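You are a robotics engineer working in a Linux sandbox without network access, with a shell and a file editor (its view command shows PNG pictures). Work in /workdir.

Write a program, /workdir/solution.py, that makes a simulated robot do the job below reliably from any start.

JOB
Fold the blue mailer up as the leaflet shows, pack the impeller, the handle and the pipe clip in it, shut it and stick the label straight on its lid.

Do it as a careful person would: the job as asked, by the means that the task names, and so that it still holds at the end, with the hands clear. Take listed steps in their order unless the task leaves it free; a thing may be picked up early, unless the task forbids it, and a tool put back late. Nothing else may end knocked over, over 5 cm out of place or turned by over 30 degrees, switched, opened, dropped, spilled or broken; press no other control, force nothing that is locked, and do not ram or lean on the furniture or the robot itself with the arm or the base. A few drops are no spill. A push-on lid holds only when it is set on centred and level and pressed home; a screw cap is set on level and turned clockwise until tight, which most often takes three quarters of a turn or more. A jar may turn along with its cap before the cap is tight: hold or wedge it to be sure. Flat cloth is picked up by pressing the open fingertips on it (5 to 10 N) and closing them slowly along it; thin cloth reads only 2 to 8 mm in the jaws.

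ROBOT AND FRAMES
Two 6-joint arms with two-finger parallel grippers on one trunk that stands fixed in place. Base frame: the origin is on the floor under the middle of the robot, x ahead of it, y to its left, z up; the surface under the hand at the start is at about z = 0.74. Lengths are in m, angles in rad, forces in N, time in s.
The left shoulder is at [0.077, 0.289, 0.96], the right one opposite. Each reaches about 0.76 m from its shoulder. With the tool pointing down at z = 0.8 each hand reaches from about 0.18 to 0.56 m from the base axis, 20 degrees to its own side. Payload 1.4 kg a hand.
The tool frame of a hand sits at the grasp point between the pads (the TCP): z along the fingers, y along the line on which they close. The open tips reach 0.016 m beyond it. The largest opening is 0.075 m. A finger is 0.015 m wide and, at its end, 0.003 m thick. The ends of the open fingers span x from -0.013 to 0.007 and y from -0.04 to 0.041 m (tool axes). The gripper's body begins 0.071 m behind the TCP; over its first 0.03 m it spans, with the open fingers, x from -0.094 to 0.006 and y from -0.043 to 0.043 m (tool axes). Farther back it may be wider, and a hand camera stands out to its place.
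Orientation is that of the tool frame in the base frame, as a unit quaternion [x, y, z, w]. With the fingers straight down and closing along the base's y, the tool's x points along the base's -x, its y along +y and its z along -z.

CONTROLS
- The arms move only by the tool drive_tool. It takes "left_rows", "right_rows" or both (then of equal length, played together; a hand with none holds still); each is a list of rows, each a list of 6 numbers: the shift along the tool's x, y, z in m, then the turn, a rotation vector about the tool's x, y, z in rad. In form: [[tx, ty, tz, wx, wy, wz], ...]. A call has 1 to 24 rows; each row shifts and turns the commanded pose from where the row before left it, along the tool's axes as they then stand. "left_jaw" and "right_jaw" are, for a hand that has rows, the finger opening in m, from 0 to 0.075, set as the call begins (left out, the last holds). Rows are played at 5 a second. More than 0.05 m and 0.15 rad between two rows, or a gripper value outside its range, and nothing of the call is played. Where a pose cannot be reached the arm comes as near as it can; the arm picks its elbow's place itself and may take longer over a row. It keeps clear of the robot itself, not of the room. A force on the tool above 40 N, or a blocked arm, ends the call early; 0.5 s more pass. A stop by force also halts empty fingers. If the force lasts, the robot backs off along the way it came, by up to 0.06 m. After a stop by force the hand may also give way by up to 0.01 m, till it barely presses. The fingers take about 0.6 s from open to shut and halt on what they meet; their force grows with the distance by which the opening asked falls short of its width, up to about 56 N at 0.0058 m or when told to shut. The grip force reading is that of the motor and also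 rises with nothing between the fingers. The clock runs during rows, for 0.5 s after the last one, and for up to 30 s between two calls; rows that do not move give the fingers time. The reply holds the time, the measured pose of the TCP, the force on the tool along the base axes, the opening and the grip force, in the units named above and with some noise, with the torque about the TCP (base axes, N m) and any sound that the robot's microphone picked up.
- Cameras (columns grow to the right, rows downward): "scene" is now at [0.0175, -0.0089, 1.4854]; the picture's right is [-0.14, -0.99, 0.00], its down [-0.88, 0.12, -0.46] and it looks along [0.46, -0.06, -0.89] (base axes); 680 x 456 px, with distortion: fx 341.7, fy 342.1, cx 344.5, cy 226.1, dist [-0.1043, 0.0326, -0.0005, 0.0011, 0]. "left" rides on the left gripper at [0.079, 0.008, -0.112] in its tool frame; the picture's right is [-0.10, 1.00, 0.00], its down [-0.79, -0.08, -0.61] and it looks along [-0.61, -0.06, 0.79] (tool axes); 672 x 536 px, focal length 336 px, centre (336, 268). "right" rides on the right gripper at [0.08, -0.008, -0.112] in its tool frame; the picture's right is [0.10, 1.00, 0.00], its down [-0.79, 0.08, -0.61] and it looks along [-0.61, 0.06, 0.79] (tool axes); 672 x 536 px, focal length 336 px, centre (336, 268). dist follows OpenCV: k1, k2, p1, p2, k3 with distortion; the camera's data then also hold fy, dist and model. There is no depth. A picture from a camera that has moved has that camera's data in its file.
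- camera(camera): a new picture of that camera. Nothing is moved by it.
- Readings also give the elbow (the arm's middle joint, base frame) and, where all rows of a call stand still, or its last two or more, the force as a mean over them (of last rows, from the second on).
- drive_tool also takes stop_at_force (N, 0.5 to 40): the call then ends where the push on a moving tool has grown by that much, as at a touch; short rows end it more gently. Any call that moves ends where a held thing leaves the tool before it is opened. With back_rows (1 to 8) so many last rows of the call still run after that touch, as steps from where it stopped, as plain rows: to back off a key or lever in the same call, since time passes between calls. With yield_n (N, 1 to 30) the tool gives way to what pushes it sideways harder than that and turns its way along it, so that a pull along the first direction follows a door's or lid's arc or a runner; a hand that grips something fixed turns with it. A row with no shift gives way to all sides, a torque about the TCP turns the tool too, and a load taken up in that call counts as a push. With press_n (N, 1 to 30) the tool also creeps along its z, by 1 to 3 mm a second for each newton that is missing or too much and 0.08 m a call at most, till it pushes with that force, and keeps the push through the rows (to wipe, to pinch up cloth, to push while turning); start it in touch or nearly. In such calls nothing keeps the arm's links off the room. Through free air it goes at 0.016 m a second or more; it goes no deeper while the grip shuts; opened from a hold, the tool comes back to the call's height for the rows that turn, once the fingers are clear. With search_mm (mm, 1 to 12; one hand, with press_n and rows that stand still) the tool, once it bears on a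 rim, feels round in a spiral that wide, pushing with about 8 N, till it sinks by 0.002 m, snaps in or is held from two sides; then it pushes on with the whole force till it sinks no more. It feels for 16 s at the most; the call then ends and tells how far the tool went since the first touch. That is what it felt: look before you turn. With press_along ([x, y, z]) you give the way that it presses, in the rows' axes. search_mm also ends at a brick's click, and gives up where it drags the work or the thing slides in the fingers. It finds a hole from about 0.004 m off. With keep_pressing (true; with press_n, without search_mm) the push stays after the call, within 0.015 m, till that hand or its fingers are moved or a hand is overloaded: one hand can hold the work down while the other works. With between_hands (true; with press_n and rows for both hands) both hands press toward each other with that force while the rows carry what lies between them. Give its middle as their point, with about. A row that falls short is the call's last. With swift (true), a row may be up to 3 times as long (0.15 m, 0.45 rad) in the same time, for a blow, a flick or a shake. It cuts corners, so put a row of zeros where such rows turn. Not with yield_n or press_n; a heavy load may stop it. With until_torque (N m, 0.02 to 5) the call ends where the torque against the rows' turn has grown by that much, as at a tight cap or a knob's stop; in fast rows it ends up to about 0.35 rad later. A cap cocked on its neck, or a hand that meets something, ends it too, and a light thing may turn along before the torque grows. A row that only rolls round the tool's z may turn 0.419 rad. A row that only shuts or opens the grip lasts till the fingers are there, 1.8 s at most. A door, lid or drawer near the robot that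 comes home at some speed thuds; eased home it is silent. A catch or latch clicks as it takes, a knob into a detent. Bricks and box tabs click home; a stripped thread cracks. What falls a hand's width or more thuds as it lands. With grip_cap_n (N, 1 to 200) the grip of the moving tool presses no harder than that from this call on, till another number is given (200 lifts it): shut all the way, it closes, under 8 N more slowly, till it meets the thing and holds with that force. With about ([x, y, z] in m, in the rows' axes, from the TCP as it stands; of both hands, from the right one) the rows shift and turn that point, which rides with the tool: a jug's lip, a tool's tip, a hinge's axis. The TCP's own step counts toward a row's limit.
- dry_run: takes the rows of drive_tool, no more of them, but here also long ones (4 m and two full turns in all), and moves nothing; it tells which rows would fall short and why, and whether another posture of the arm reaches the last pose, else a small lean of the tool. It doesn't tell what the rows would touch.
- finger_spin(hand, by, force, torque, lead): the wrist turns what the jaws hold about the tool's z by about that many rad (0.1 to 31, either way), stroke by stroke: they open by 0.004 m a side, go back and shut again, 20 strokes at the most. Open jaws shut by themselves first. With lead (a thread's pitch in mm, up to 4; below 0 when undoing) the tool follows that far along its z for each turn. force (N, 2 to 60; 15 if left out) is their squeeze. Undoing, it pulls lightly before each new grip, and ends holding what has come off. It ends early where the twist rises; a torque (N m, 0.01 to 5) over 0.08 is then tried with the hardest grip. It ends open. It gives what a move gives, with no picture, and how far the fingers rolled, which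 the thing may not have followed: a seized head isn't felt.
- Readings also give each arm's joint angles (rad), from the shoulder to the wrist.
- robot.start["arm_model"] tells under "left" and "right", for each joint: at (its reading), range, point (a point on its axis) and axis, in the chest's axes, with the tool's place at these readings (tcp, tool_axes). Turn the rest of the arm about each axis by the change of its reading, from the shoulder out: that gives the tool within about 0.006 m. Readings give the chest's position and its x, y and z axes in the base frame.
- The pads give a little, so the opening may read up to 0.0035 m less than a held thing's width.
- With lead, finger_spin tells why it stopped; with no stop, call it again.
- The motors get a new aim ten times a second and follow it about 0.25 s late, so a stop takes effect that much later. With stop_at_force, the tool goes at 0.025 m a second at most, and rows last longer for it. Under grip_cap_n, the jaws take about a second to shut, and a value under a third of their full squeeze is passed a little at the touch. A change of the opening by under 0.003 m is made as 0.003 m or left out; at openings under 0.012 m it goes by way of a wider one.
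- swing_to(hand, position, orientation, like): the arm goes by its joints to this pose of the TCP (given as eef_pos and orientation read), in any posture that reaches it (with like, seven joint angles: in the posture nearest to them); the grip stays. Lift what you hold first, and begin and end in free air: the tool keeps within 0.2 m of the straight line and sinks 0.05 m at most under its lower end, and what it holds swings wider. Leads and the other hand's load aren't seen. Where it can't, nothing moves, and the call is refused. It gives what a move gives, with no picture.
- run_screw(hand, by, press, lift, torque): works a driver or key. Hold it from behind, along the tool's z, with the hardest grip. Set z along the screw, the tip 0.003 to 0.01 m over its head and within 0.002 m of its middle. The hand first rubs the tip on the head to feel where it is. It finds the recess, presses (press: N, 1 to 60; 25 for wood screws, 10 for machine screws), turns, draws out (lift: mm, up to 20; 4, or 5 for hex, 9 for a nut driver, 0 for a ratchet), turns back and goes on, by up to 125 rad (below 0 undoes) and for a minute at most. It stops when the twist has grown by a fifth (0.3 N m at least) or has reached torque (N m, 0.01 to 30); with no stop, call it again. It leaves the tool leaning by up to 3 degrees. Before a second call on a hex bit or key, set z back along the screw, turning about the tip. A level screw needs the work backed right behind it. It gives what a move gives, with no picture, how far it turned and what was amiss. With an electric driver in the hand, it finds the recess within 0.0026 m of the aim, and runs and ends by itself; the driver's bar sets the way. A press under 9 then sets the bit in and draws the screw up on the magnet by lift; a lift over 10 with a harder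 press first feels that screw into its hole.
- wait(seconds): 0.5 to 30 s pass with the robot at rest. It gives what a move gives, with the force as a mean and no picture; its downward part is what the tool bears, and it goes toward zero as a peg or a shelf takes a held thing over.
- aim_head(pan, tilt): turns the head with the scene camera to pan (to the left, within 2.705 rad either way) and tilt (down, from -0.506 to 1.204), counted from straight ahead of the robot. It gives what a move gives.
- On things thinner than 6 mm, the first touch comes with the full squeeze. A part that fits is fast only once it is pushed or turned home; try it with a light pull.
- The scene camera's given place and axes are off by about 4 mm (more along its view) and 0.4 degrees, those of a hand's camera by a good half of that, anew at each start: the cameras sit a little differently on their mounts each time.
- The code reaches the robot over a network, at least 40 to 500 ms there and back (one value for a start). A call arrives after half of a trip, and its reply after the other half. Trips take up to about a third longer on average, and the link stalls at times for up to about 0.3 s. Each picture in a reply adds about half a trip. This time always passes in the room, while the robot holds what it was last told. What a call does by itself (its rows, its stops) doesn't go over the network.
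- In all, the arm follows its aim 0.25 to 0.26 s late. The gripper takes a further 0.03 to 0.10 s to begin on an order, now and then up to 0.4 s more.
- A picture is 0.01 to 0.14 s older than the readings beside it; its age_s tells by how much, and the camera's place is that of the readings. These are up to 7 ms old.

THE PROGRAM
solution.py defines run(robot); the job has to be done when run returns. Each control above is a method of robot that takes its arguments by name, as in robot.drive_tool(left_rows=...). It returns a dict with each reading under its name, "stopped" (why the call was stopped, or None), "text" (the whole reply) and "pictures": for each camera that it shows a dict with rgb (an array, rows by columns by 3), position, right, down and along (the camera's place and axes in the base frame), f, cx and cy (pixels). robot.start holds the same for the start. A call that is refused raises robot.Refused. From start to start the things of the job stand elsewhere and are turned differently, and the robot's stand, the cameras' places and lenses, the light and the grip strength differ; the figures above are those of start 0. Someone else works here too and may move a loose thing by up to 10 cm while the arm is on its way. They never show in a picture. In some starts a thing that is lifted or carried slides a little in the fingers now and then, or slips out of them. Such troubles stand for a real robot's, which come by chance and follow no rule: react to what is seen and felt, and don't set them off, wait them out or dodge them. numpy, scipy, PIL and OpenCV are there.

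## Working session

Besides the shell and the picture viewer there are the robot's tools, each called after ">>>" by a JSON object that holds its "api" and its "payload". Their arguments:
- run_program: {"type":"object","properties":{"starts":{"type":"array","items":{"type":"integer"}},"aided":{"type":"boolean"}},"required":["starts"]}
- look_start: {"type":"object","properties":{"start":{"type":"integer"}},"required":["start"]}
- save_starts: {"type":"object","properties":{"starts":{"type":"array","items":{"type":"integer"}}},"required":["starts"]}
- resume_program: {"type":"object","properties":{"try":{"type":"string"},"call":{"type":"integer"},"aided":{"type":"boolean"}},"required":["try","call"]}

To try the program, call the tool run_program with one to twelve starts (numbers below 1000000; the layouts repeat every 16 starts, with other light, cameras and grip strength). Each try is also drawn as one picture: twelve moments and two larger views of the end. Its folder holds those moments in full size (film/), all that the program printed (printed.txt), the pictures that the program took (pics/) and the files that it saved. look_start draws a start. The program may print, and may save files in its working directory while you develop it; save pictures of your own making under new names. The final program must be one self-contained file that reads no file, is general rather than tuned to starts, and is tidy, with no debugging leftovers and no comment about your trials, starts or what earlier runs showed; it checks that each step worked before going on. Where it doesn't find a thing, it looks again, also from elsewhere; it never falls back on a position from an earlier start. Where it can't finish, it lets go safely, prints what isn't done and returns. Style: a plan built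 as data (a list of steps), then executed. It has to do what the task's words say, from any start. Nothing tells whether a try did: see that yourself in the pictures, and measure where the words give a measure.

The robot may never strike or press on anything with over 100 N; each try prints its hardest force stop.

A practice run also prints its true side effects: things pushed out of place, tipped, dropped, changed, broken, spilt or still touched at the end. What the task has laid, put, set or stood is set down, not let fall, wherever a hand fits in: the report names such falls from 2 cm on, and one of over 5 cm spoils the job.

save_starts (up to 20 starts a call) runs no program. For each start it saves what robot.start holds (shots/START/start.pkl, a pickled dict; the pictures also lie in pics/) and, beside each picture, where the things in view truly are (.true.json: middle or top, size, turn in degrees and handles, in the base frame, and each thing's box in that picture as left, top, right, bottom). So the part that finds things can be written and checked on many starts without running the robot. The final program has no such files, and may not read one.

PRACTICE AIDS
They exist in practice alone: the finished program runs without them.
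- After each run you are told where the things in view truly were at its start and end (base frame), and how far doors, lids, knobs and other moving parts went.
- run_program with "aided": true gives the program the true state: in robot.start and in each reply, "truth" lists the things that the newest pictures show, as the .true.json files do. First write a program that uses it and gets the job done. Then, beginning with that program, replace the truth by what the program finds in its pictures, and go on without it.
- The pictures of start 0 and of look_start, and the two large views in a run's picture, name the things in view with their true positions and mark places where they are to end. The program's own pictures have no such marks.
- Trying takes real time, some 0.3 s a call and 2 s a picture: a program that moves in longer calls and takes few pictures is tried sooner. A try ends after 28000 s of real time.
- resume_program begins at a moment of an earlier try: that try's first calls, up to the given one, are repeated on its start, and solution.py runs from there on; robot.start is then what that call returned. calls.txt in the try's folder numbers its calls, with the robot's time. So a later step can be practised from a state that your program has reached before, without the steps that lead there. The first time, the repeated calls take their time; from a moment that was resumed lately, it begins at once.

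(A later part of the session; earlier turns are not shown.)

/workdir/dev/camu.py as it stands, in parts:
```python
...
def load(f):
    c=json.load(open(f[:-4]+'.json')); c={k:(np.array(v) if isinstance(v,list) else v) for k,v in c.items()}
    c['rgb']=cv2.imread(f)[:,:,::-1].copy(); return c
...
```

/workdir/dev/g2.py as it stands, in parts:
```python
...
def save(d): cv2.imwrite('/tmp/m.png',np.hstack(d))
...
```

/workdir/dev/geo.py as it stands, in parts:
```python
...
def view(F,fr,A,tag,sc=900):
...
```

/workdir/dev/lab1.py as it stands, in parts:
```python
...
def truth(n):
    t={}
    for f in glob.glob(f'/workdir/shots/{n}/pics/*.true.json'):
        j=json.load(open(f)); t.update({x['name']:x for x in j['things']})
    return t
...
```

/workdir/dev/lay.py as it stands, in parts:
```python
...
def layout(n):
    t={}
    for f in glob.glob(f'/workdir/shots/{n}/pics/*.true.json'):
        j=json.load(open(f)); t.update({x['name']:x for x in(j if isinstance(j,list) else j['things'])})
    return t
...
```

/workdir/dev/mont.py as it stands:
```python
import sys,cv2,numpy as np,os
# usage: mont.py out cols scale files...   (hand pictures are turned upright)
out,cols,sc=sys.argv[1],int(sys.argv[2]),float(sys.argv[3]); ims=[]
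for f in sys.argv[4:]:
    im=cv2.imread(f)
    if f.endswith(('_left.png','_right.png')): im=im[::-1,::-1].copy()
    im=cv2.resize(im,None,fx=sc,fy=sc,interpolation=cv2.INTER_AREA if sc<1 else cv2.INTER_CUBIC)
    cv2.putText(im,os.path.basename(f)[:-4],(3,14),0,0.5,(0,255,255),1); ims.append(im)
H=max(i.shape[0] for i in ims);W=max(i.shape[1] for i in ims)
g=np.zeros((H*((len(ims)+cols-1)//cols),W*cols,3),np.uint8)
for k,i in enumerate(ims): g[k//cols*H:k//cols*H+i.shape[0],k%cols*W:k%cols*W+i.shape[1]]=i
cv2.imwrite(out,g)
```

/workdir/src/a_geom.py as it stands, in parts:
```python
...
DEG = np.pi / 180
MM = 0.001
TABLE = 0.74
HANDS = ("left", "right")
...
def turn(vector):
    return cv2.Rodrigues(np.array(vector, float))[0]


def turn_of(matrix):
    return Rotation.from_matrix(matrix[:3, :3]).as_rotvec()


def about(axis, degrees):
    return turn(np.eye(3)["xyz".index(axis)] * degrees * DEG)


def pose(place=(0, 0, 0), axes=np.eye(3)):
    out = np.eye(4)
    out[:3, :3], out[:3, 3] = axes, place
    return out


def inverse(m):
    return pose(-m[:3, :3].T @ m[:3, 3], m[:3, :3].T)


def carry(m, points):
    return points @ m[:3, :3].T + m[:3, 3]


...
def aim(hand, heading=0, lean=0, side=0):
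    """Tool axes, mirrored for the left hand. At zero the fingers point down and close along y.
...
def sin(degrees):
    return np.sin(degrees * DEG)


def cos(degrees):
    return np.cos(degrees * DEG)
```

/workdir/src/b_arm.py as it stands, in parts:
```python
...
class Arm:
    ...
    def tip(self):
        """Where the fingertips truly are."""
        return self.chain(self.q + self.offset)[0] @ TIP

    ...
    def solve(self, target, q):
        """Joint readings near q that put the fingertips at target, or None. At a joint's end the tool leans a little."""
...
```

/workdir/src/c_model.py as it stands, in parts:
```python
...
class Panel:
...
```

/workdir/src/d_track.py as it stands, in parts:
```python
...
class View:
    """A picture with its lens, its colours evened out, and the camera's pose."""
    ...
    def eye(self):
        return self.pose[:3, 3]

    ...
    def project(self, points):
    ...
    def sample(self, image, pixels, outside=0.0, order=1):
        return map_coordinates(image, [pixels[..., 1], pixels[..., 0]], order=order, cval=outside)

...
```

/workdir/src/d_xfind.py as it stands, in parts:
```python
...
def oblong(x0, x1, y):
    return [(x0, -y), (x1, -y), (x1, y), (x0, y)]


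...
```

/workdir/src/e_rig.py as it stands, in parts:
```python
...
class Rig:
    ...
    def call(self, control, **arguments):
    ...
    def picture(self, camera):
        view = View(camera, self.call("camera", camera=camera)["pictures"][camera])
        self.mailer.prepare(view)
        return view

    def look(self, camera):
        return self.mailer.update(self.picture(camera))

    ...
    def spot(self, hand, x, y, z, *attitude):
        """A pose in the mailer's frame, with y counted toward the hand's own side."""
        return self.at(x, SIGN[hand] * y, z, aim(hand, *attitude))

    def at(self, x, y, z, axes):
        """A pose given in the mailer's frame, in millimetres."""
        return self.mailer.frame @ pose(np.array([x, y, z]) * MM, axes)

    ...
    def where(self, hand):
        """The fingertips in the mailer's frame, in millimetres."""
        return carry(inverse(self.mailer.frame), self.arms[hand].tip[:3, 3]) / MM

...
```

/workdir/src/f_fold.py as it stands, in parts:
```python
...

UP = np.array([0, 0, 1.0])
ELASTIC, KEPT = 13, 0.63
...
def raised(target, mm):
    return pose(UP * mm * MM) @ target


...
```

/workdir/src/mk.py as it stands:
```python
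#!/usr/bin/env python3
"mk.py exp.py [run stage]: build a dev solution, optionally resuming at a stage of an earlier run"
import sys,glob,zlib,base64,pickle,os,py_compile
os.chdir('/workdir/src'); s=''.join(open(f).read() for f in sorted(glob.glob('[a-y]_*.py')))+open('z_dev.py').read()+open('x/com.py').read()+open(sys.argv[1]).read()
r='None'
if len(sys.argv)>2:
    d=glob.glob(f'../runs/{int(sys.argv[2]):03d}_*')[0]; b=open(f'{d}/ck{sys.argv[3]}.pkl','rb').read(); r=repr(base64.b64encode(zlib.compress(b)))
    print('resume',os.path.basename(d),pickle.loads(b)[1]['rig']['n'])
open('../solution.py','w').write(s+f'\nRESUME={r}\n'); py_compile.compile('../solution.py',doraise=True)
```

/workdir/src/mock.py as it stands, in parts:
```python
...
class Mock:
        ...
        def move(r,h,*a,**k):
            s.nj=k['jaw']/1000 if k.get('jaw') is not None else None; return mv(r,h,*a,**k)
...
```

```bash
cd /workdir; python3 dev/mont.py /tmp/m.png 3 0.7 runs/079_start12/pics/005_right.png runs/079_start12/pics/012_left.png runs/079_start12/pics/013_right.png runs/079_start12/pics/018_left.png runs/079_start12/pics/019_right.png runs/079_start12/pics/021_left.png; cat dev/lab1.py; cat dev/g2.py; cat dev/geo.py
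```

```text
from g2 import *
import json,glob
def truth(n):
    t={}
    for f in glob.glob(f'/workdir/shots/{n}/pics/*.true.json'):
        j=json.load(open(f)); t.update({x['name']:x for x in j['things']})
    return t
def axes(e,psi,flip): return about('y',e)@about('z',psi)@about('y',90)@about('z',90*flip)
def ok(Fm,e,psi,flip,h='right',y=0):
    q=None; w=1
    for back,up in((0.03,0),(0,0),(0,0.06)):
        M=pose((0,0,up))@Fm@pose((0.008,y,0),axes(e,psi,flip))@pose((0,0,-back)); q,A=body(h,M,0.03,q)
        if q is None: return -99
        w=min(w,(geo.plate(A[:,:3])-A[:,3]).min()-0.015,geo.margin(h,q)/10-0.003,q[2]/10-0.03)
    return w*1e3
if __name__=='__main__':
  for n in list(range(16))+[(0.36,0.04),(0.36,-0.05),(0.42,0.04),(0.42,-0.05)]:
    if type(n) is int: t=truth(n)['label']; Fm=pose(t['centre'],about('z',t['yaw']+90))@pose((-0.0455,0,0))
    else: Fm=pose((*n,0.815))
    s=f'{n} ({Fm[0,3]:.2f},{Fm[1,3]:.2f}) '
    for e in(10,25,40,55):
        s+=f'|e{e} '
        for flip in(1,-1): s+=''.join('#' if ok(Fm,e,p,flip)>0 else '.' for p in(-60,-45,-30,-15,0,15,30,45,60))+' '
    print(s,flush=True)
"clearance checks in the terms of solution.py"
import sys,os; sys.path[:0]=['/workdir','/workdir/dev']; os.chdir('/workdir/dev')
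import geo,numpy as np,cv2,solution as S
from solution import aim,pose,about,sin,cos
def P(x,y,z,R): return pose(np.array([x,y,z])/1000,R)
def F(x=0.35,y=0.02,yaw=0): return pose((x,y,0.74),about('z',yaw))
def save(d): cv2.imwrite('/tmp/m.png',np.hstack(d))
check=geo.check
import itertools
ARM={h:S.Arm(h,geo.S0) for h in S.HANDS}
def pd(fr,Pw,skip=()):
    "min distance of points to each convex panel (approx outside corners)"
    o={}
    for n,M in fr.items():
        if n in skip: continue
        p=S.PANELS[n]; Q=(Pw[:,:3]-M[:3,3])@M[:3,:3]; e=np.maximum((Q@p.normals.T-p.reach).max(1),0)
        o[n]=(np.hypot(e,Q[:,2])-0.0015-(Pw[:,3] if Pw.shape[1]>3 else 0))
    return o
NAME={''.join(w[0] for w in n.split()) if ' ' in n else n:n for n in S.CREASES}
def frames(Fm,ang):
    a={NAME[k]:v for k,v in ang.items()}
    return S.panel_poses(Fm,[a.get(n,0)*S.DEG for n in S.CREASES])
def iks(h,M,q=None):
    a=ARM[h]; d=M[:2,3]-[0.06,0.3*S.SIGN[h]]
    for q0 in([] if q is None else [q])+[np.array([-np.arctan2(d[1],d[0]),0.5,1.5,1.0,1.57,r]) for r in(0,1.4,-1.4)]:
        r=solve(a,M,q0)
        if r is not None: return r
def solve(a,target,q):
    w=np.array([1,1,1,.2,.2,.2]); last=9
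    for k in range(25):
        m,jac=a.jacobian(q,S.TIP); miss=w*np.r_[target[:3,3]-m[:3,3],cv2.Rodrigues(target[:3,:3]@m[:3,:3].T)[0].ravel()]; e=np.linalg.norm(miss)
        if e<3e-4: return q
        if k>5 and e>0.93*last: return None
        last=e; jac=w[:,None]*jac; st=np.linalg.solve(jac.T@jac+1e-4*np.eye(6),jac.T@miss)
        q=np.clip(q+st*min(1,0.6/np.abs(st).max()),*(a.limits+[0.03,-0.03]).T)
def handclear(h,M,jaw,fr,extra=None):
    Pw,l=geo.cloud(h,M,jaw); Q=Pw[l>0]; ll=l[l>0]; out={'plate':geo.plate(Pw).min()-0.012,'table':Pw[l>1,2].min()-0.743}
    dep=((M[:3,3]-Q)@M[:3,2]); k=np.where(ll==1,np.clip(0.07/np.maximum(dep,0.02),1,3),1)
    for n,d in pd(fr,Q).items(): out[n]=(d*k).min()
    if TIPS[0]: Z=Pw[l==0]; Z=Z[(M[:3,3]-Z)@M[:3,2]>0.007]; out['tip']=min(d.min() for d in pd(fr,Z).values())*6+0.006
    c=S.carry(M,np.array([-0.03,0,-0.09]))
    if (S.first_hit(fr,c,Q[ll>1][::3])<1).any() or any((S.first_hit(fr,S.carry(M,np.array([0,sg*jaw/2,0.0])),Q[(ll==1)&(sg*((Q-M[:3,3])@M[:3,1])>0)][::2])<1).any() for sg in(1,-1)): out['cross']=-0.02
    if extra: out['x']=extra(Pw)
    return out
def body(h,M,jaw,q=None):
    q=iks(h,M,q); return (None,None) if q is None else (q,geo.full(h,M,q,jaw))
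FORCE=[0]; TIPS=[0]
def score(h,Fm,samples,R,others=None,floor=-1,extra=None):
    worst=(1,''); Ms=[Fm@P(*s[0],R) for s in samples]; frs=[s[3] for s in samples]
    for M,s,fr in zip(Ms,samples,frs):
        worst=min(worst,*[(v,k) for k,v in handclear(h,M,s[2]/1000,fr,extra).items()])
        if worst[0]<floor: return worst
    q=None
    for i,(M,s,fr) in enumerate(zip(Ms,samples,frs)):
        q=iks(h,M,q)
        if q is None: return(-1,'ik')
        L=geo.links(h,q); worst=min(worst,(geo.margin(h,q)/10-0.003,'joint'),(geo.plate(L[:,:3]).min()-0.045,'lplate'),*[(d.min(),'L'+n) for n,d in pd(fr,L).items()])
        if FORCE[0]:
            a=ARM[h]; qc=q+a.jacobian(q,S.TIP)[1][:3].T@np.array([0,0,-FORCE[0]])/S.STIFFNESS; C=geo.full(h,a.chain(qc)[0]@S.TIP,qc,s[2]/1000)
            worst=min(worst,((geo.plate(C[:,:3])-C[:,3]).min()-0.013,'cplate'))
        if others is not None:
            A=geo.full(h,M,q,s[2]/1000)
            for B in others: worst=min(worst,(geo.armarm(A[::2],B[::2])-0.015,'arm'))
        if worst[0]<floor: return worst
    return worst
def best(h,Fms,samples,others=None,H=range(-90,181,22),L=range(-30,71,14),Sd=range(-70,81,15),top=4,tag='',extra=None):
    "samples: (xyz, angles, jaw); others: list of (pose in mailer frame, jaw mm) of the other hand"
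    Fms=Fms if isinstance(Fms,list) else [Fms]
    pre=[]
    for Fm in Fms:
        ob=None
        if others:
            ob=[body(S.OTHER[h],Fm@M,j/1000)[1] for M,j in others]
            if any(b is None for b in ob): print(tag,'other hand unreachable'); return
        pre.append((Fm,[(*s,frames(Fm,s[1])) for s in samples],ob))
    def sc(o,floor):
        w=(1,'')
        for Fm,ss,ob in pre:
            w=min(w,score(h,Fm,ss,aim(h,*o),ob,floor,extra))
            if w[0]<floor: break
        return w
    res=[]; floor=-0.012
    G=list(itertools.product(H,L,Sd)); np.random.default_rng(0).shuffle(G)
    for o in G:
        w=sc(o,floor)
        if w[0]>=floor: res.append((w,tuple(o))); res.sort(reverse=True); floor=max(floor,res[min(len(res)-1,25)][0][0] if len(res)>25 else -1)
    out=[]
    for w,o in res:
        if any(np.linalg.norm(S.turn_of(aim(h,*o).T@aim(h,*p)))<0.6 for _,p in out): continue
        for st in(8,4):
            for _ in range(6):
                c=[tuple(np.add(o,st*sg*np.eye(3,dtype=int)[k])) for k in range(3) for sg in(1,-1)]
                c=[p for p in c if min(H)<=p[0]<=max(H) and min(L)<=p[1]<=max(L) and min(Sd)<=p[2]<=max(Sd)]
                w2,o2=max((sc(p,w[0]),p) for p in c)
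                if w2[0]<=w[0]+1e-4: break
                w,o=w2,o2
        out.append((w,o))
        if len(out)>=top: break
    print(tag,' | '.join(f'{tuple(map(int,o))} {w[0]*1e3:.0f} {w[1]}' for w,o in sorted(out,reverse=True)),flush=True)
def rate(h,Fm,samples,o,others=None):
    ob=[body(S.OTHER[h],Fm@M,j/1000)[1] for M,j in others] if others else None
    w=score(h,Fm,[(*s,frames(Fm,s[1])) for s in samples],aim(h,*o) if len(np.shape(o))==1 else o,ob); return f'{w[0]*1e3:.0f} {w[1]}'
def onback(a,r,y,off=5): return (56.5+r*cos(a)+off*sin(a),y,1.5+r*sin(a)-off*cos(a))
def onfront(a,r,y,off=4): return (-56.5-r*cos(a)-off*sin(a),y,1.5+r*sin(a)-off*cos(a))
def onear(end,side,a,r=38,z=40,off=5): return (end*(56.5+off*cos(a)-r*sin(a)),side*(85+r*cos(a)+off*sin(a)),z)
"offline geometry: hand cloud, mailer panels, clearances, wireframe views"
import pickle,cv2
from kin0 import *
exec(open('lib1.py').read().split('class Arm')[0])
S0=pickle.load(open('/workdir/shots/0/start.pkl','rb')); K={h:Kin(S0['arm_model'][h]) for h in('left','right')}
def boxpts(lo,hi,d=0.012):
    g=[np.linspace(a,b,max(2,int((b-a)/d)+1)) for a,b in zip(lo,hi)]; P=np.array(np.meshgrid(*g)).reshape(3,-1).T
    return P[((P==lo)|(P==hi)).any(1)]
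import functools
@functools.cache
def hand(h,jaw=0):
    "points in the tip frame, labels 0 tip end,1 finger,2 body,3 camera"
    o=[];l=[]
    for d in np.r_[0:0.02:0.004,0.02:0.072:0.008]:
        x0=max(-0.094,-0.003-1.25*d); 
        for x in np.linspace(x0,0.007,max(3,int((0.007-x0)/0.006))):
            th=0.003+0.27*d
            for y in(jaw/2,jaw/2+th):
                for s in(1,-1): o.append([x,s*y,0.016-d]); l.append(0 if d<0.022 else 1)
    B=[boxpts([-0.094,-0.043,-0.088],[0.006,0.043,-0.066])]
    a=np.arange(16)*np.pi/8; B.append(np.array([[-0.044+0.03*np.cos(t),0.03*np.sin(t),z] for t in a for z in np.arange(-0.1,-0.16,-0.012)]))
    cy=0.008 if h=='left' else -0.008; C=boxpts([-0.021,-0.021,-0.025],[0.021,0.021,0.002])@ry(-37.7).T+[0.079,cy,-0.112]
    C=np.vstack([C,np.linspace([0.0,cy,-0.13],[0.075,cy,-0.13],8)])
    B=np.vstack(B); return np.vstack([o,B,C])-TIP,np.r_[l,[2]*len(B),[3]*len(C)]
def links(h,q):
    p,R,Pj,A=K[h].fk(q,True); o=[]
    for a,b,r in((Pj[1],Pj[2],0.04),(Pj[2],Pj[3],0.035),(Pj[3],Pj[4],0.035),(Pj[4],Pj[5],0.032)):
        o+=[[*x,r] for x in np.linspace(a,b,max(2,int(np.linalg.norm(b-a)/0.03)))]
    o+=[[*(Pj[4]+A[4]*t),0.036] for t in(-0.022,0.022)]+[[*(Pj[3]+A[3]*t),0.038] for t in(-0.03,0.03)]
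    return np.array(o)
def ik(h,M,q=None):
    M=M@T(-TIP); best=None
    d=M[:2,3]-[0.06,0.3 if h=='left' else -0.3]
    for q0 in([] if q is None else [q])+[[-np.arctan2(d[1],d[0]),0.5,1.5,1.0,1.57,r] for r in(0,1.5,-1.5)]:
        q1,e=K[h].ik(M[:3,3],M[:3,:3],q0)
        if best is None or e<best[1]: best=(q1,e)
        if e<1e-4: break
    return best
def margin(h,q): return np.minimum(q-K[h].rng[:,0],K[h].rng[:,1]-q).min()
# panels: name: (parent, hinge point, hinge axis, outline mm)
def _panels():
    o={'base':(None,None,None,[(-56.5,-88.4),(56.5,-88.4),(56.5,88.4),(-56.5,88.4)]),
    'front':('base',(-56.5,0),(0,1),[(-56.5,-85),(-56.5,85),(-124,85),(-124,10),(-116,6),(-114,0),(-116,-6),(-124,-10),(-124,-85)]),
    'back':('base',(56.5,0),(0,-1),[(56.5,-85),(124.5,-85),(124.5,85),(56.5,85)]),
    'lid':('back',(124.5,0),(0,-1),[(124.5,-77.5),(234.3,-77.5),(234.3,77.5),(124.5,77.5)]),
    'tuck':('lid',(234.3,0),(0,-1),[(234.3,-72.6),(276,-72.6),(290,-66.7),(295.8,-52.6),(295.8,52.6),(290,66.7),(276,72.6),(234.3,72.6)])}
    for s,n in((1,'L'),(-1,'R')):
        m=lambda p:[(x,s*y) for x,y in p]; ear=[(60,85),(121,85),(121,111),(106,137),(60,137)]
        o['outer'+n]=('base',(0,s*88.4),(s,0),m([(-58,88.4),(58,88.4),(58,156.5),(-58,156.5)]))
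        o['top'+n]=('outer'+n,(0,s*156.5),(s,0),m([(-54,156.5),(54,156.5),(54,163.2),(-54,163.2)]))
        o['inner'+n]=('top'+n,(0,s*163.2),(s,0),m([(-53.7,163.2),(53.7,163.2),(51,228.5),(-51,228.5)]))
        o['fear'+n]=('front',(0,s*85),(s,0),m([(-x,y) for x,y in ear])); o['bear'+n]=('back',(0,s*85),(s,0),m(ear))
        o['wing'+n]=('lid',(0,s*77.5),(s,0),m([(126,77.5),(226.6,77.5),(207,135.7),(172,135.7),(153,120),(137,101)]))
    return o
PAN=_panels()
def pframes(ang,F=np.eye(4)):
    o={}
    for n,(par,p,a,_) in PAN.items():
        if par is None: o[n]=F@T((0,0,0.0015)); continue
        p=np.array([*p,0])/1000; o[n]=o[par]@T(p,rotv(np.array([*a,0])*ang.get(n,0)*D))@T(-p)
    return o
def pdist(n,M,Pw):
    Q=(Pw-M[:3,3])@M[:3,:3]; V=np.array(PAN[n][3])/1000; E=np.roll(V,-1,0)-V; d=Q[:,None,:2]-V
    t=np.clip((d*E).sum(2)/(E*E).sum(1),0,1); e=np.linalg.norm(d-t[...,None]*E,axis=2).min(1)
    cr=((V[:,1]>Q[:,None,1])!=(V[:,1]+E[:,1]>Q[:,None,1]))&(d[...,0]<E[:,0]*d[...,1]/np.where(E[:,1]==0,1e-9,E[:,1]))
    return np.hypot(np.where(cr.sum(1)%2,0,e),Q[:,2])-0.0015
def cloud(h,M,jaw=0):
    P,l=hand(h,jaw); return P@M[:3,:3].T+M[:3,3],l
def plate(P): return np.hypot(np.maximum(P[:,0]-0.16,0),np.maximum(P[:,2]-0.848,0))
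def armarm(A,B):
    from scipy.spatial.distance import cdist
    return (cdist(A[:,:3],B[:,:3])-A[:,3:]-B[:,3]).min()
def full(h,M,q,jaw=0):
    P,l=cloud(h,M,jaw); return np.vstack([np.c_[P,np.zeros(len(P))],links(h,q)])
def check(F,ang,hands,tag='',draw=None,quiet=False):
    "hands: {h:(pose in mailer frame,jaw)}"
    fr=pframes(ang,F); s=tag; A={}; worst=1
    for h,(M,jaw) in hands.items():
        M=F@M; q,e=ik(h,M); P,l=cloud(h,M,jaw); A[h]=full(h,M,q,jaw); Lk=links(h,q)
        ds={n:min(pdist(n,fr[n],P[l>0]).min(),(pdist(n,fr[n],Lk[:,:3])-Lk[:,3]).min()) for n in PAN}
        s+=f" |{h[0]} {'IK!%.3f'%e if e>1e-3 else 'm%.2f'%margin(h,q)} pl{plate(P).min()*1e3:.0f} tb{(P[l>1,2].min()-0.74)*1e3:.0f} "+' '.join(f'{n}{d*1e3:.0f}' for n,d in ds.items() if d<0.010)
    if len(A)==2: s+=f" |aa{armarm(*A.values())*1e3:.0f}"
    if not quiet: print(s)
    if draw is not None: draw.append(view(F,fr,A,tag))
def view(F,fr,A,tag,sc=900):
    ims=[]
    for u,v in(([0,-1,0],[-1,0,0]),([0,-1,0],[0,0,-1]),([1,0,0],[0,0,-1])):
        im=np.full((380 if v[0] else 270,520,3),255,np.uint8); f=lambda P:np.int32(np.c_[(P-F[:3,3])@u*sc+260,(P-F[:3,3])@v*sc+255])
        for n,M in fr.items(): cv2.polylines(im,[f(np.c_[np.array(PAN[n][3])/1000,np.zeros(len(PAN[n][3]))]@M[:3,:3].T+M[:3,3])],True,(200,80,0),1)
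        for (h,a) in A.items():
            for p,r in zip(f(a[:,:3]),a[:,3]): cv2.circle(im,tuple(map(int,p)),int(r*sc),(0,0,200) if h=='left' else (0,130,0),1)
        cv2.putText(im,tag,(3,12),0,0.45,(0,0,0),1); ims.append(im)
    return np.vstack(ims)
def Pm(x,y,z,R): return T(np.array([x,y,z])/1000,R)
if __name__=='__main__':
    import re
    R=pickle.load(open('../runs/017_start14/res.pkl','rb')); out=[]
    for r in R:
        m=re.search(r'\(row (\d+): ([^;]*); short by ([\d.]+) m',r[-1])
        if not m or 'would meet' not in m[2]: continue
        k,s=int(m[1]),float(m[3])
        if r[0]=='plate': out.append(round(plate(cloud('right',T((0.32-0.01*(k-2)+s,-0.1,r[1]),ori(*r[2])))[0]).min()*1e3))
        else:
            M=T((r[4],-0.15+0.01*(k-2)-s,0.8),ori(*r[3])); ML=T(*K['left'].fk(r[1]))@T(TIP)
            out.append(('a',round(1e3*armarm(full('right',M,ik('right',M)[0]),full('left',ML,r[1])))))
    print([o for o in out if type(o)!=tuple]);print([o[1] for o in out if type(o)==tuple])
```

View /tmp/m.png

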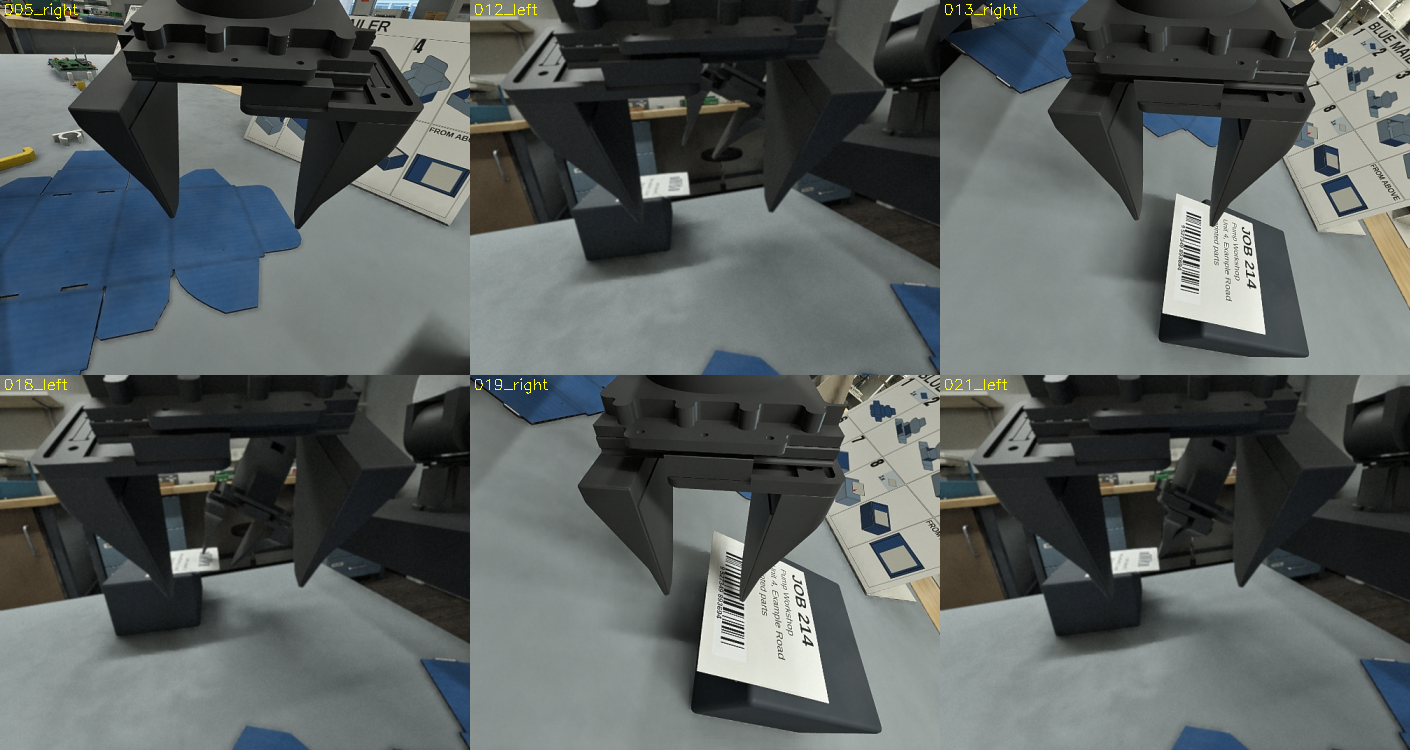

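```bash
cd /workdir/src; cat >> d_xfind.py <<'EOF'


def fit_sheet(view, place, outline, sigma):
    """Fit the outline (mm) of a white sheet to a picture, from a guess of its pose with this doubt (mm, degrees).

    Returns the pose, and the share of the edge in view that matches."""
    sheet = Panel("", None, None, None, outline)
    rim, out, grey = sheet.rim[:, :3], sheet.rim[:, 3:], view.rgb.min(2)
    cov = np.diag(np.square(np.multiply(sigma, [MM] * 3 + [DEG] * 3)))
    change, steps = np.zeros(6), np.arange(-40, 40.1, 0.5)

    def drawn(x, points):
        return view.project(carry(place @ pose(x[:3], turn(x[3:])), points))

    for k in range(10):
        pixels = drawn(change, rim)
        along = drawn(change, rim + np.cross(out, UP) * MM) - pixels
        normals = along[:, ::-1] * (1, -1) / np.linalg.norm(along, axis=1)[:, None]
        normals *= np.sign(((drawn(change, rim + out * MM) - pixels) * normals).sum(1))[:, None]
        jac = np.array([((drawn(change + 1e-4 * unit, rim) - pixels) * normals).sum(1) * 1e4 for unit in np.eye(6)]).T
        spread = np.hypot(1, np.sqrt(((jac @ cov) * jac).sum(1)) * 0.55 ** k)
        line = pixels[:, None] + normals[:, None] * steps[None, :, None]
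        shade, covered = view.sample(grey, line), view.covered(line)
        paper = np.percentile(view.sample(grey, drawn(change, rim - out * 12 * MM)), 80)
        inside = np.min([np.roll(shade, n, 1) for n in (3, 6, 9)], 0)
        outside = np.max([np.roll(shade, -n, 1) for n in (3, 6, 9)], 0)
        slope = np.roll(shade, 1, 1) - np.roll(shade, -1, 1)
        good = (inside > 0.72 * paper) & (outside < 0.9 * inside) & (np.abs(steps) < np.minimum(35, 3 * spread)[:, None])
        good &= ~np.roll(covered, 4, 1) & ~np.roll(covered, -4, 1)
        miss, ok = steps[np.where(good, slope, -1).argmax(1)], good.any(1)
        step = np.zeros(6)
        for _ in range(4):
            weight = ok / spread / (1 + ((miss - jac @ step) / spread) ** 2) ** 2
            step = np.linalg.solve(np.linalg.inv(cov) + jac.T @ (weight[:, None] * jac),
                                   jac.T @ (weight * miss) - np.linalg.solve(cov, change))
        change += step
    shown = ~view.covered(pixels)
    return place @ pose(change[:3], turn(change[3:])), (ok & (np.abs(miss) < 1.6)).sum() / max(shown.sum(), len(rim) / 2)
EOF
sed -i 's/^UP = np.array(\[0, 0, 1.0\])$//' f_fold.py; sed -i 's/^TABLE = 0.74$/TABLE = 0.74\nUP = np.array([0, 0, 1.0])/' a_geom.py; head -8 f_fold.py
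./mk.py x/l1.py; cat > ../dev/vis2.py <<'EOF'
import sys,pickle,time,json,numpy as np,cv2; sys.path[:0]=['/workdir','/workdir/dev']; import solution as S; from lay import layout
from PIL import Image
np.set_printoptions(precision=1,suppress=True)
print({(tuple(layout(n)['label']['size']),layout(n)['label']['centre'][2]) for n in range(16)})
T=layout(12)['label']; L=S.pose(T['centre'],S.about('z',T['yaw']+90))@S.pose((-0.0455,0,0)); ims=[]
for f in('013_right','019_right','022_right','026_right'):
    p=json.load(open(f'/workdir/runs/079_start12/pics/{f}.json')); p['rgb']=np.array(Image.open(f'/workdir/runs/079_start12/pics/{f}.png'))[:,:,:3]
    v=S.View('right',p); t=time.time(); M,s=S.fit_sheet(v,L,S.oblong(0,91,50),(12,12,8,3,3,3)); d=S.inverse(L)@M
    print(f,s,d[:3,3]*1e3,S.turn_of(d)/S.DEG,time.time()-t); im=p['rgb'][:,:,::-1].copy()
    for P,c in((L,(0,0,255)),(M,(0,255,0))): cv2.polylines(im,[np.int32(v.project(S.carry(P,np.c_[S.oblong(0,91,50),[0]*4]*1e-3)))],True,c)
    ims.append(im[200:,200:])
cv2.imwrite('/tmp/m.png',np.hstack(ims))
EOF
python3 ../dev/vis2.py
```

```text
# ---------------------------------------------------------------- folding


ELASTIC, KEPT = 13, 0.63
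YIELD = {"front": 0.14, "back": 0.14, "lid": 0.13, "tuck": 0.12}


def settles(top):
{((0.1, 0.091, 0.0), 0.815)}
013_right 0.9574468085106383 [ -0.8   1.5 -13.7] [0.9 3.7 0.8] 0.18012142181396484
019_right 0.7872340425531915 [  2.5   0.2 -13.2] [0.8 3.7 0.7] 0.18706274032592773
022_right 0.776595744680851 [  2.3  -0.2 -12.9] [0.8 4.  0.7] 0.1468367576599121
026_right 0.7659574468085106 [  1.6  -0.9 -12. ] [0.9 3.9 0.4] 0.09295892715454102
```

View /tmp/m.png

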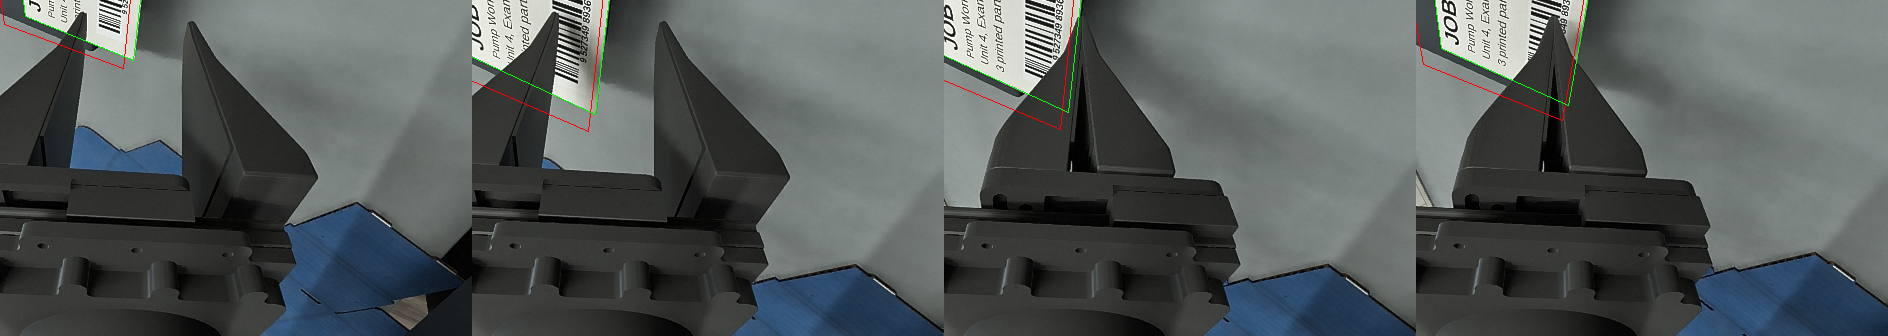

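```bash
cd /workdir/src; cat > x/l2.py <<'EOF'
def ax(e,psi,flip): return about('y',e)@about('z',psi)@about('y',90)@about('z',90*flip)
def snap(rig,tag,cams=HANDS):
    for c in cams: rig.call('camera',camera=c)
    t=rig.truth['label']; a=rig.arms['right']
    print(tag,rig.n,'tip',a.tip[:3,3]*1e3,'F',a.force,f'j{a.jaw*1e3:.1f}/{a.squeeze}',*[v for k,v in t.items() if k not in('name','box')])
E0=32
def see(rig,h):
    M,s=fit_sheet(rig.picture(h),rig.L,oblong(0,91,50),(12,12,10,3,3,3)); d=inverse(rig.L)@M; print('see',s,d[:3,3]*1e3,turn_of(d)/DEG); rig.L=M
def lab(rig):
    h='right'; rig.move(h,pose((0.36,-0.16,0.87),aim(h,45,15))); rig.look(h)
    t=rig.truth['label']; rig.L=pose(t['centre'],about('z',t['yaw']+90))@pose((-0.0455,0,0))
    def G(): return rig.L@pose((0.012,0,0),ax(E0,0,-1))
    rig.move(h,[raised(G(),120)@pose((0,0,-0.03)),G()@pose((0,0,-0.04))],jaw=30,settle=1); see(rig,h)
    rig.move('left',[pose((0.36,0.1,0.95),aim('left',60,15)),pose((0.39,-0.19,0.85),aim('left',100,38))],jaw=75)
    rig.move(h,G()@pose((0,0,-0.018)),step=8,settle=2); see(rig,h)
    rig.move(h,G(),step=8,settle=2); snap(rig,'at')
    rig.move(h,G(),jaw=0,rest=6); snap(rig,'shut')
def peel(rig):
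    h='right'; L=rig.L
    for s in(15,35,60,90):
        rig.move(h,L@pose((0.012+s*MM*(1-cos(E0)),0,s*MM*sin(E0)),ax(E0,0,-1)),step=6,loaded=True); snap(rig,f'peel {s}')
    rig.move(h,raised(rig.arms[h].goal,40),step=8); snap(rig,'free')
def lay(rig):
    h='right'; rig.move('left',[pose((0.36,0.1,0.95),aim('left',60,15)),rig.spot('left',165,150,50,90,45)])
    def P(x,z): return rig.at(x,-30,z,ax(E0,0,-1))
    rig.move(h,P(150,120),loaded=True); snap(rig,'over')
DEV=[(init,),(lab,),(peel,),(lay,),(stop,)]
EOF
./mk.py x/l2.py; python3 mock.py 12
```

```text
== 0 init @0
== 1 lab @3 r:bent -9@5-9(259,-329,96)
== 2 peel @17
== 3 lay @32
== 4 stop @37
```

>>> {"api": "run_program", "payload": {"starts": [12], "aided": true}}

```text
start 12: the program ran to its end; ended at 57 s after 42 calls; force stops 0; side effects: wp label is still touched; picture: runs/080_start12/film.png
truly, at the start (base frame, m): blue mailer middle [0.272, 0.047, 0.741], turned -117.0 degrees; impeller middle [0.475, 0.272, 0.748], turned 91.0 degrees; blue mailer inside top [0.276, 0.045, 0.743], turned -117.0 degrees; handle middle [0.223, 0.278, 0.748], turned -165.0 degrees; pipe clip middle [0.334, 0.328, 0.748], turned -176.0 degrees; label middle [0.42, -0.373, 0.815], turned -98.0 degrees; blue mailer right outer wall middle [0.217, -0.062, 0.741], turned to -0.0 degrees (shut 90.0, open 0.0); blue mailer right back ear middle [0.302, -0.091, 0.741], turned to 0.0 degrees (shut 90.0, open 0.0); blue mailer right wall top middle [0.2, -0.096, 0.741], turned to 0.0 degrees (shut 90.0, open 0.0); blue mailer back wall middle [0.353, 0.006, 0.741], turned to -0.0 degrees (shut 90.0, open 0.0); blue mailer right inner wall middle [0.184, -0.128, 0.741], turned to 0.0 degrees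 (shut 90.0, open 0.0); blue mailer front wall middle [0.192, 0.088, 0.741], turned to 0.0 degrees (shut 90.0, open 0.0); blue mailer right lid wing middle [0.386, -0.125, 0.741], turned to 0.0 degrees (shut 90.0, open 0.0); blue mailer left inner wall middle [0.361, 0.223, 0.741], turned to 0.0 degrees (shut 90.0, open 0.0); blue mailer left wall top middle [0.344, 0.19, 0.741], turned to 0.0 degrees (shut 90.0, open 0.0); blue mailer lid middle [0.433, -0.034, 0.741], turned to -0.0 degrees (shut 90.0, open 0.0)
truly, at the end (base frame, m): blue mailer middle [0.253, 0.101, 0.742], turned -109.0 degrees; impeller middle [0.475, 0.272, 0.748], turned 91.0 degrees; blue mailer inside top [0.257, 0.099, 0.743], turned -109.0 degrees; handle middle [0.217, 0.285, 0.748], turned -166.0 degrees; pipe clip middle [0.333, 0.338, 0.748], turned 172.0 degrees; label middle [0.392, -0.117, 0.832], turned -152.0 degrees; blue mailer left lid wing middle [0.456, 0.14, 0.742], turned to 0.0 degrees (shut 90.0, open 0.0); label feeder middle [0.397, -0.156, 0.797], turned -152.0 degrees; blue mailer right lid wing middle [0.39, -0.054, 0.742], turned to -0.0 degrees (shut 90.0, open 0.0); blue mailer tuck flap middle [0.504, 0.016, 0.742], turned to 0.0 degrees (shut 90.0, open 0.0); blue mailer lid middle [0.423, 0.043, 0.742], turned to -0.0 degrees (shut 90.0, open 0.0); blue mailer right back ear middle [0.302, -0.032, 0.742], turned to 0.0 degrees (shut 90.0, open 0.0); blue mailer left back ear middle [0.373, 0.176, 0.742], turned to 0.0 degrees (shut 90.0, open 0.0); blue mailer back wall middle [0.339, 0.072, 0.742], turned to 0.0 degrees (shut 90.0, open 0.0); blue mailer right outer wall middle [0.214, -0.015, 0.742], turned to 0.0 degrees (shut 90.0, open 0.0); blue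 mailer right wall top middle [0.202, -0.051, 0.742], turned to 0.0 degrees (shut 90.0, open 0.0)
truly, parts that move: blue mailer right outer wall turns from 90 (shut) to 0 (open) degrees: -0 at the start, -0 to -0 on the way, 0 at the end; blue mailer right back ear turns from 90 (shut) to 0 (open) degrees: 0 at the start, 0 to 0 on the way, 0 at the end; blue mailer right wall top turns from 90 (shut) to 0 (open) degrees: 0 at the start, 0 to 0 on the way, 0 at the end; blue mailer back wall turns from 90 (shut) to 0 (open) degrees: -0 at the start, -0 to -0 on the way, 0 at the end; blue mailer right inner wall turns from 90 (shut) to 0 (open) degrees: 0 at the start, 0 to 0 on the way, 0 at the end; blue mailer front wall turns from 90 (shut) to 0 (open) degrees: 0 at the start, 0 to 0 on the way, 0 at the end; blue mailer right lid wing turns from 90 (shut) to 0 (open) degrees: 0 at the start, 0 to 0 on the way, -0 at the end; blue mailer left inner wall turns from 90 (shut) to 0 (open) degrees: 0 at the start, 0 to 0 on the way, 0 at the end
== 0 init @0 t=0.0
== 1 lab @3 t=4.8
  look5 right 205/237 d [-2.8  6.4  8.8]
see 0.9534883720930233 [11.7  0.3 -2.1] [ 0.1 -0.7 -0.2]
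see 0.9397590361445783 [ 0.   0.5 -0.7] [0.2 0.4 0.2]
at 19 tip [ 400.8 -369.2  815.8] F [ 1.   1.4 -3.6] j30.1/0.2 [0.42, -0.373, 0.815] [0.1, 0.091, 0.0] -98.0 0 [0.814, 0.816]
shut 22 tip [ 401.3 -369.2  824.3] F [-2.9  3.1  1.8] j0.0/54.6 [0.42, -0.373, 0.822] [0.1, 0.091, 0.0] -98.0 0 [0.814, 0.83]
== 2 peel @22 t=33.9
peel 15 25 tip [ 401.4 -369.   824.5] F [-4.7  1.1 -1.2] j0.0/54.5 [0.42, -0.373, 0.823] [0.1, 0.091, 0.0] -98.0 0 [0.814, 0.831]
peel 35 28 tip [ 401.6 -369.3  825.7] F [ 0.7  0.  -4.8] j0.0/54.0 [0.42, -0.373, 0.823] [0.1, 0.091, 0.0] -98.0 0 [0.814, 0.832]
peel 60 31 tip [ 401.1 -369.3  827.5] F [  9.   -0.2 -13.3] j0.0/54.5 [0.419, -0.373, 0.824] [0.1, 0.091, 0.0] -98.0 0 [0.814, 0.834]
peel 90 34 tip [ 391.6 -368.   828.5] F [  4.4   0.  -12.4] j0.0/54.4 [0.409, -0.371, 0.825] [0.1, 0.091, 0.0] -97.0 0 [0.814, 0.835]
free 37 tip [ 361.9 -363.5  833. ] F [  3.9  -1.  -17.6] j0.0/54.4 [0.377, -0.366, 0.828] [0.1, 0.091, 0.0] -96.0 1 [0.816, 0.84]
== 3 lay @37 t=45.3 r-res [  -6.4  -54.9  -57.3 -156.3   29.5  -17. ]
over 42 tip [389.9 -80.2 850.2] F [ -1.3 -15.4  -2.9] j0.2/55.0 [0.392, -0.117, 0.832] [0.1, 0.091, 0.0] -152.0 22 [0.813, 0.852]
== 4 stop @42 t=56.8 r-res [ 46.    5.5 -58.2 -36.2  10.8 -19.7]
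```

```bash
cd /workdir; ls runs/080_start12/pics | grep png | tr '\n' ' '; python3 - <<'EOF'
from PIL import Image
import glob,numpy as np
fs=sorted(glob.glob('/workdir/runs/080_start12/pics/*.png'))
L=[f for f in fs if f.endswith('left.png')][1:]; R=[f for f in fs if f.endswith('right.png')][4:]
print(L,R)
g=Image.new('RGB',(4*400,4*300))
for k,f in enumerate(L[:8]): g.paste(Image.open(f).rotate(180).crop((120,150,400,360)).resize((400,300)),(k%4*400,k//4*600))
for k,f in enumerate(R[:8]): g.paste(Image.open(f).rotate(180).crop((140,200,588,536)).resize((400,300)),(k%4*400,k//4*600+300))
g.save('/tmp/m.png')
EOF
```

```text
000_left.png 000_right.png 000_scene.png 003_scene.png 005_right.png 009_right.png 017_right.png 021_left.png 022_right.png 025_left.png 026_right.png 028_left.png 029_right.png 031_left.png 032_right.png 035_left.png 036_right.png 038_left.png 039_right.png 042_left.png 043_right.png 049_left.png 050_right.png ['/workdir/runs/080_start12/pics/021_left.png', '/workdir/runs/080_start12/pics/025_left.png', '/workdir/runs/080_start12/pics/028_left.png', '/workdir/runs/080_start12/pics/031_left.png', '/workdir/runs/080_start12/pics/035_left.png', '/workdir/runs/080_start12/pics/038_left.png', '/workdir/runs/080_start12/pics/042_left.png', '/workdir/runs/080_start12/pics/049_left.png'] ['/workdir/runs/080_start12/pics/022_right.png', '/workdir/runs/080_start12/pics/026_right.png', '/workdir/runs/080_start12/pics/029_right.png', '/workdir/runs/080_start12/pics/032_right.png', '/workdir/runs/080_start12/pics/036_right.png', '/workdir/runs/080_start12/pics/039_right.png', '/workdir/runs/080_start12/pics/043_right.png', '/workdir/runs/080_start12/pics/050_right.png']
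```

View /tmp/m.png

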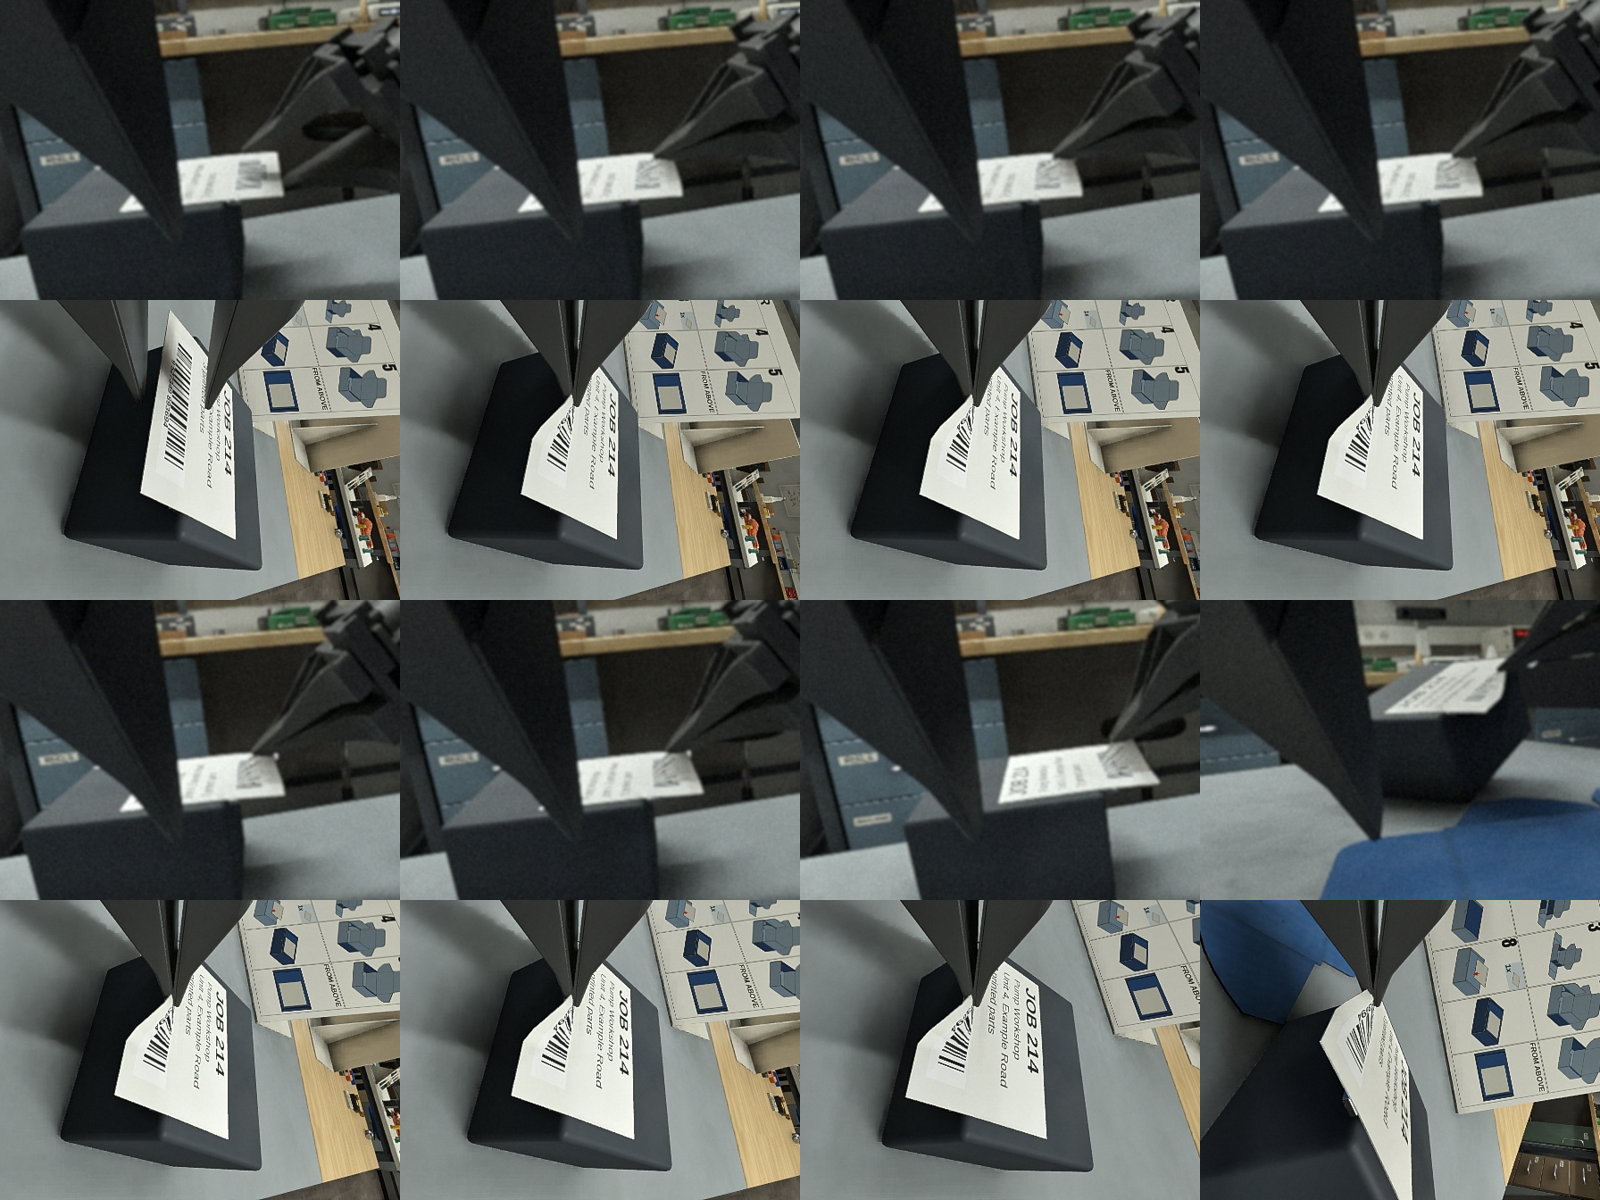

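```bash
cd /workdir/src; cat >> x/l2.py <<'EOF'
def peel(rig):
    h='right'; L=rig.L; r=0.012
    def P(e,s=0,x=0): return L@pose((0.023+x-(r+s)*cos(e),0,(r+s)*sin(e)),ax(e,0,-1))
    def pull(e,f): return L[:3,:3]@np.array([-cos(e),0,sin(e)])*f
    for e in(45,60,75,90):
        rig.move(h,P(e),force=pull(e,2),swing=4,loaded=True); snap(rig,f'turn {e}',['right'])
    for f in(4,7,10):
        rig.move(h,P(90,0.002),force=pull(90,f),loaded=True,rest=5); snap(rig,f'pull {f}',['right'])
        if rig.truth['label']['foot_top_z'][1]>0.845: break
    for s in(10,20,35,50):
        rig.move(h,P(90,s*MM,s*MM),force=pull(90,4),step=4,loaded=True); snap(rig,f'peel {s}')
        if abs(rig.truth['label']['tilt'])>60: break
DEV=[(init,),(lab,),(peel,),(stop,)]
EOF
./mk.py x/l2.py 80 2; python3 mock.py 12
```

```text
resume 080_start12 22
== 2 peel @22
== 3 stop @48
```

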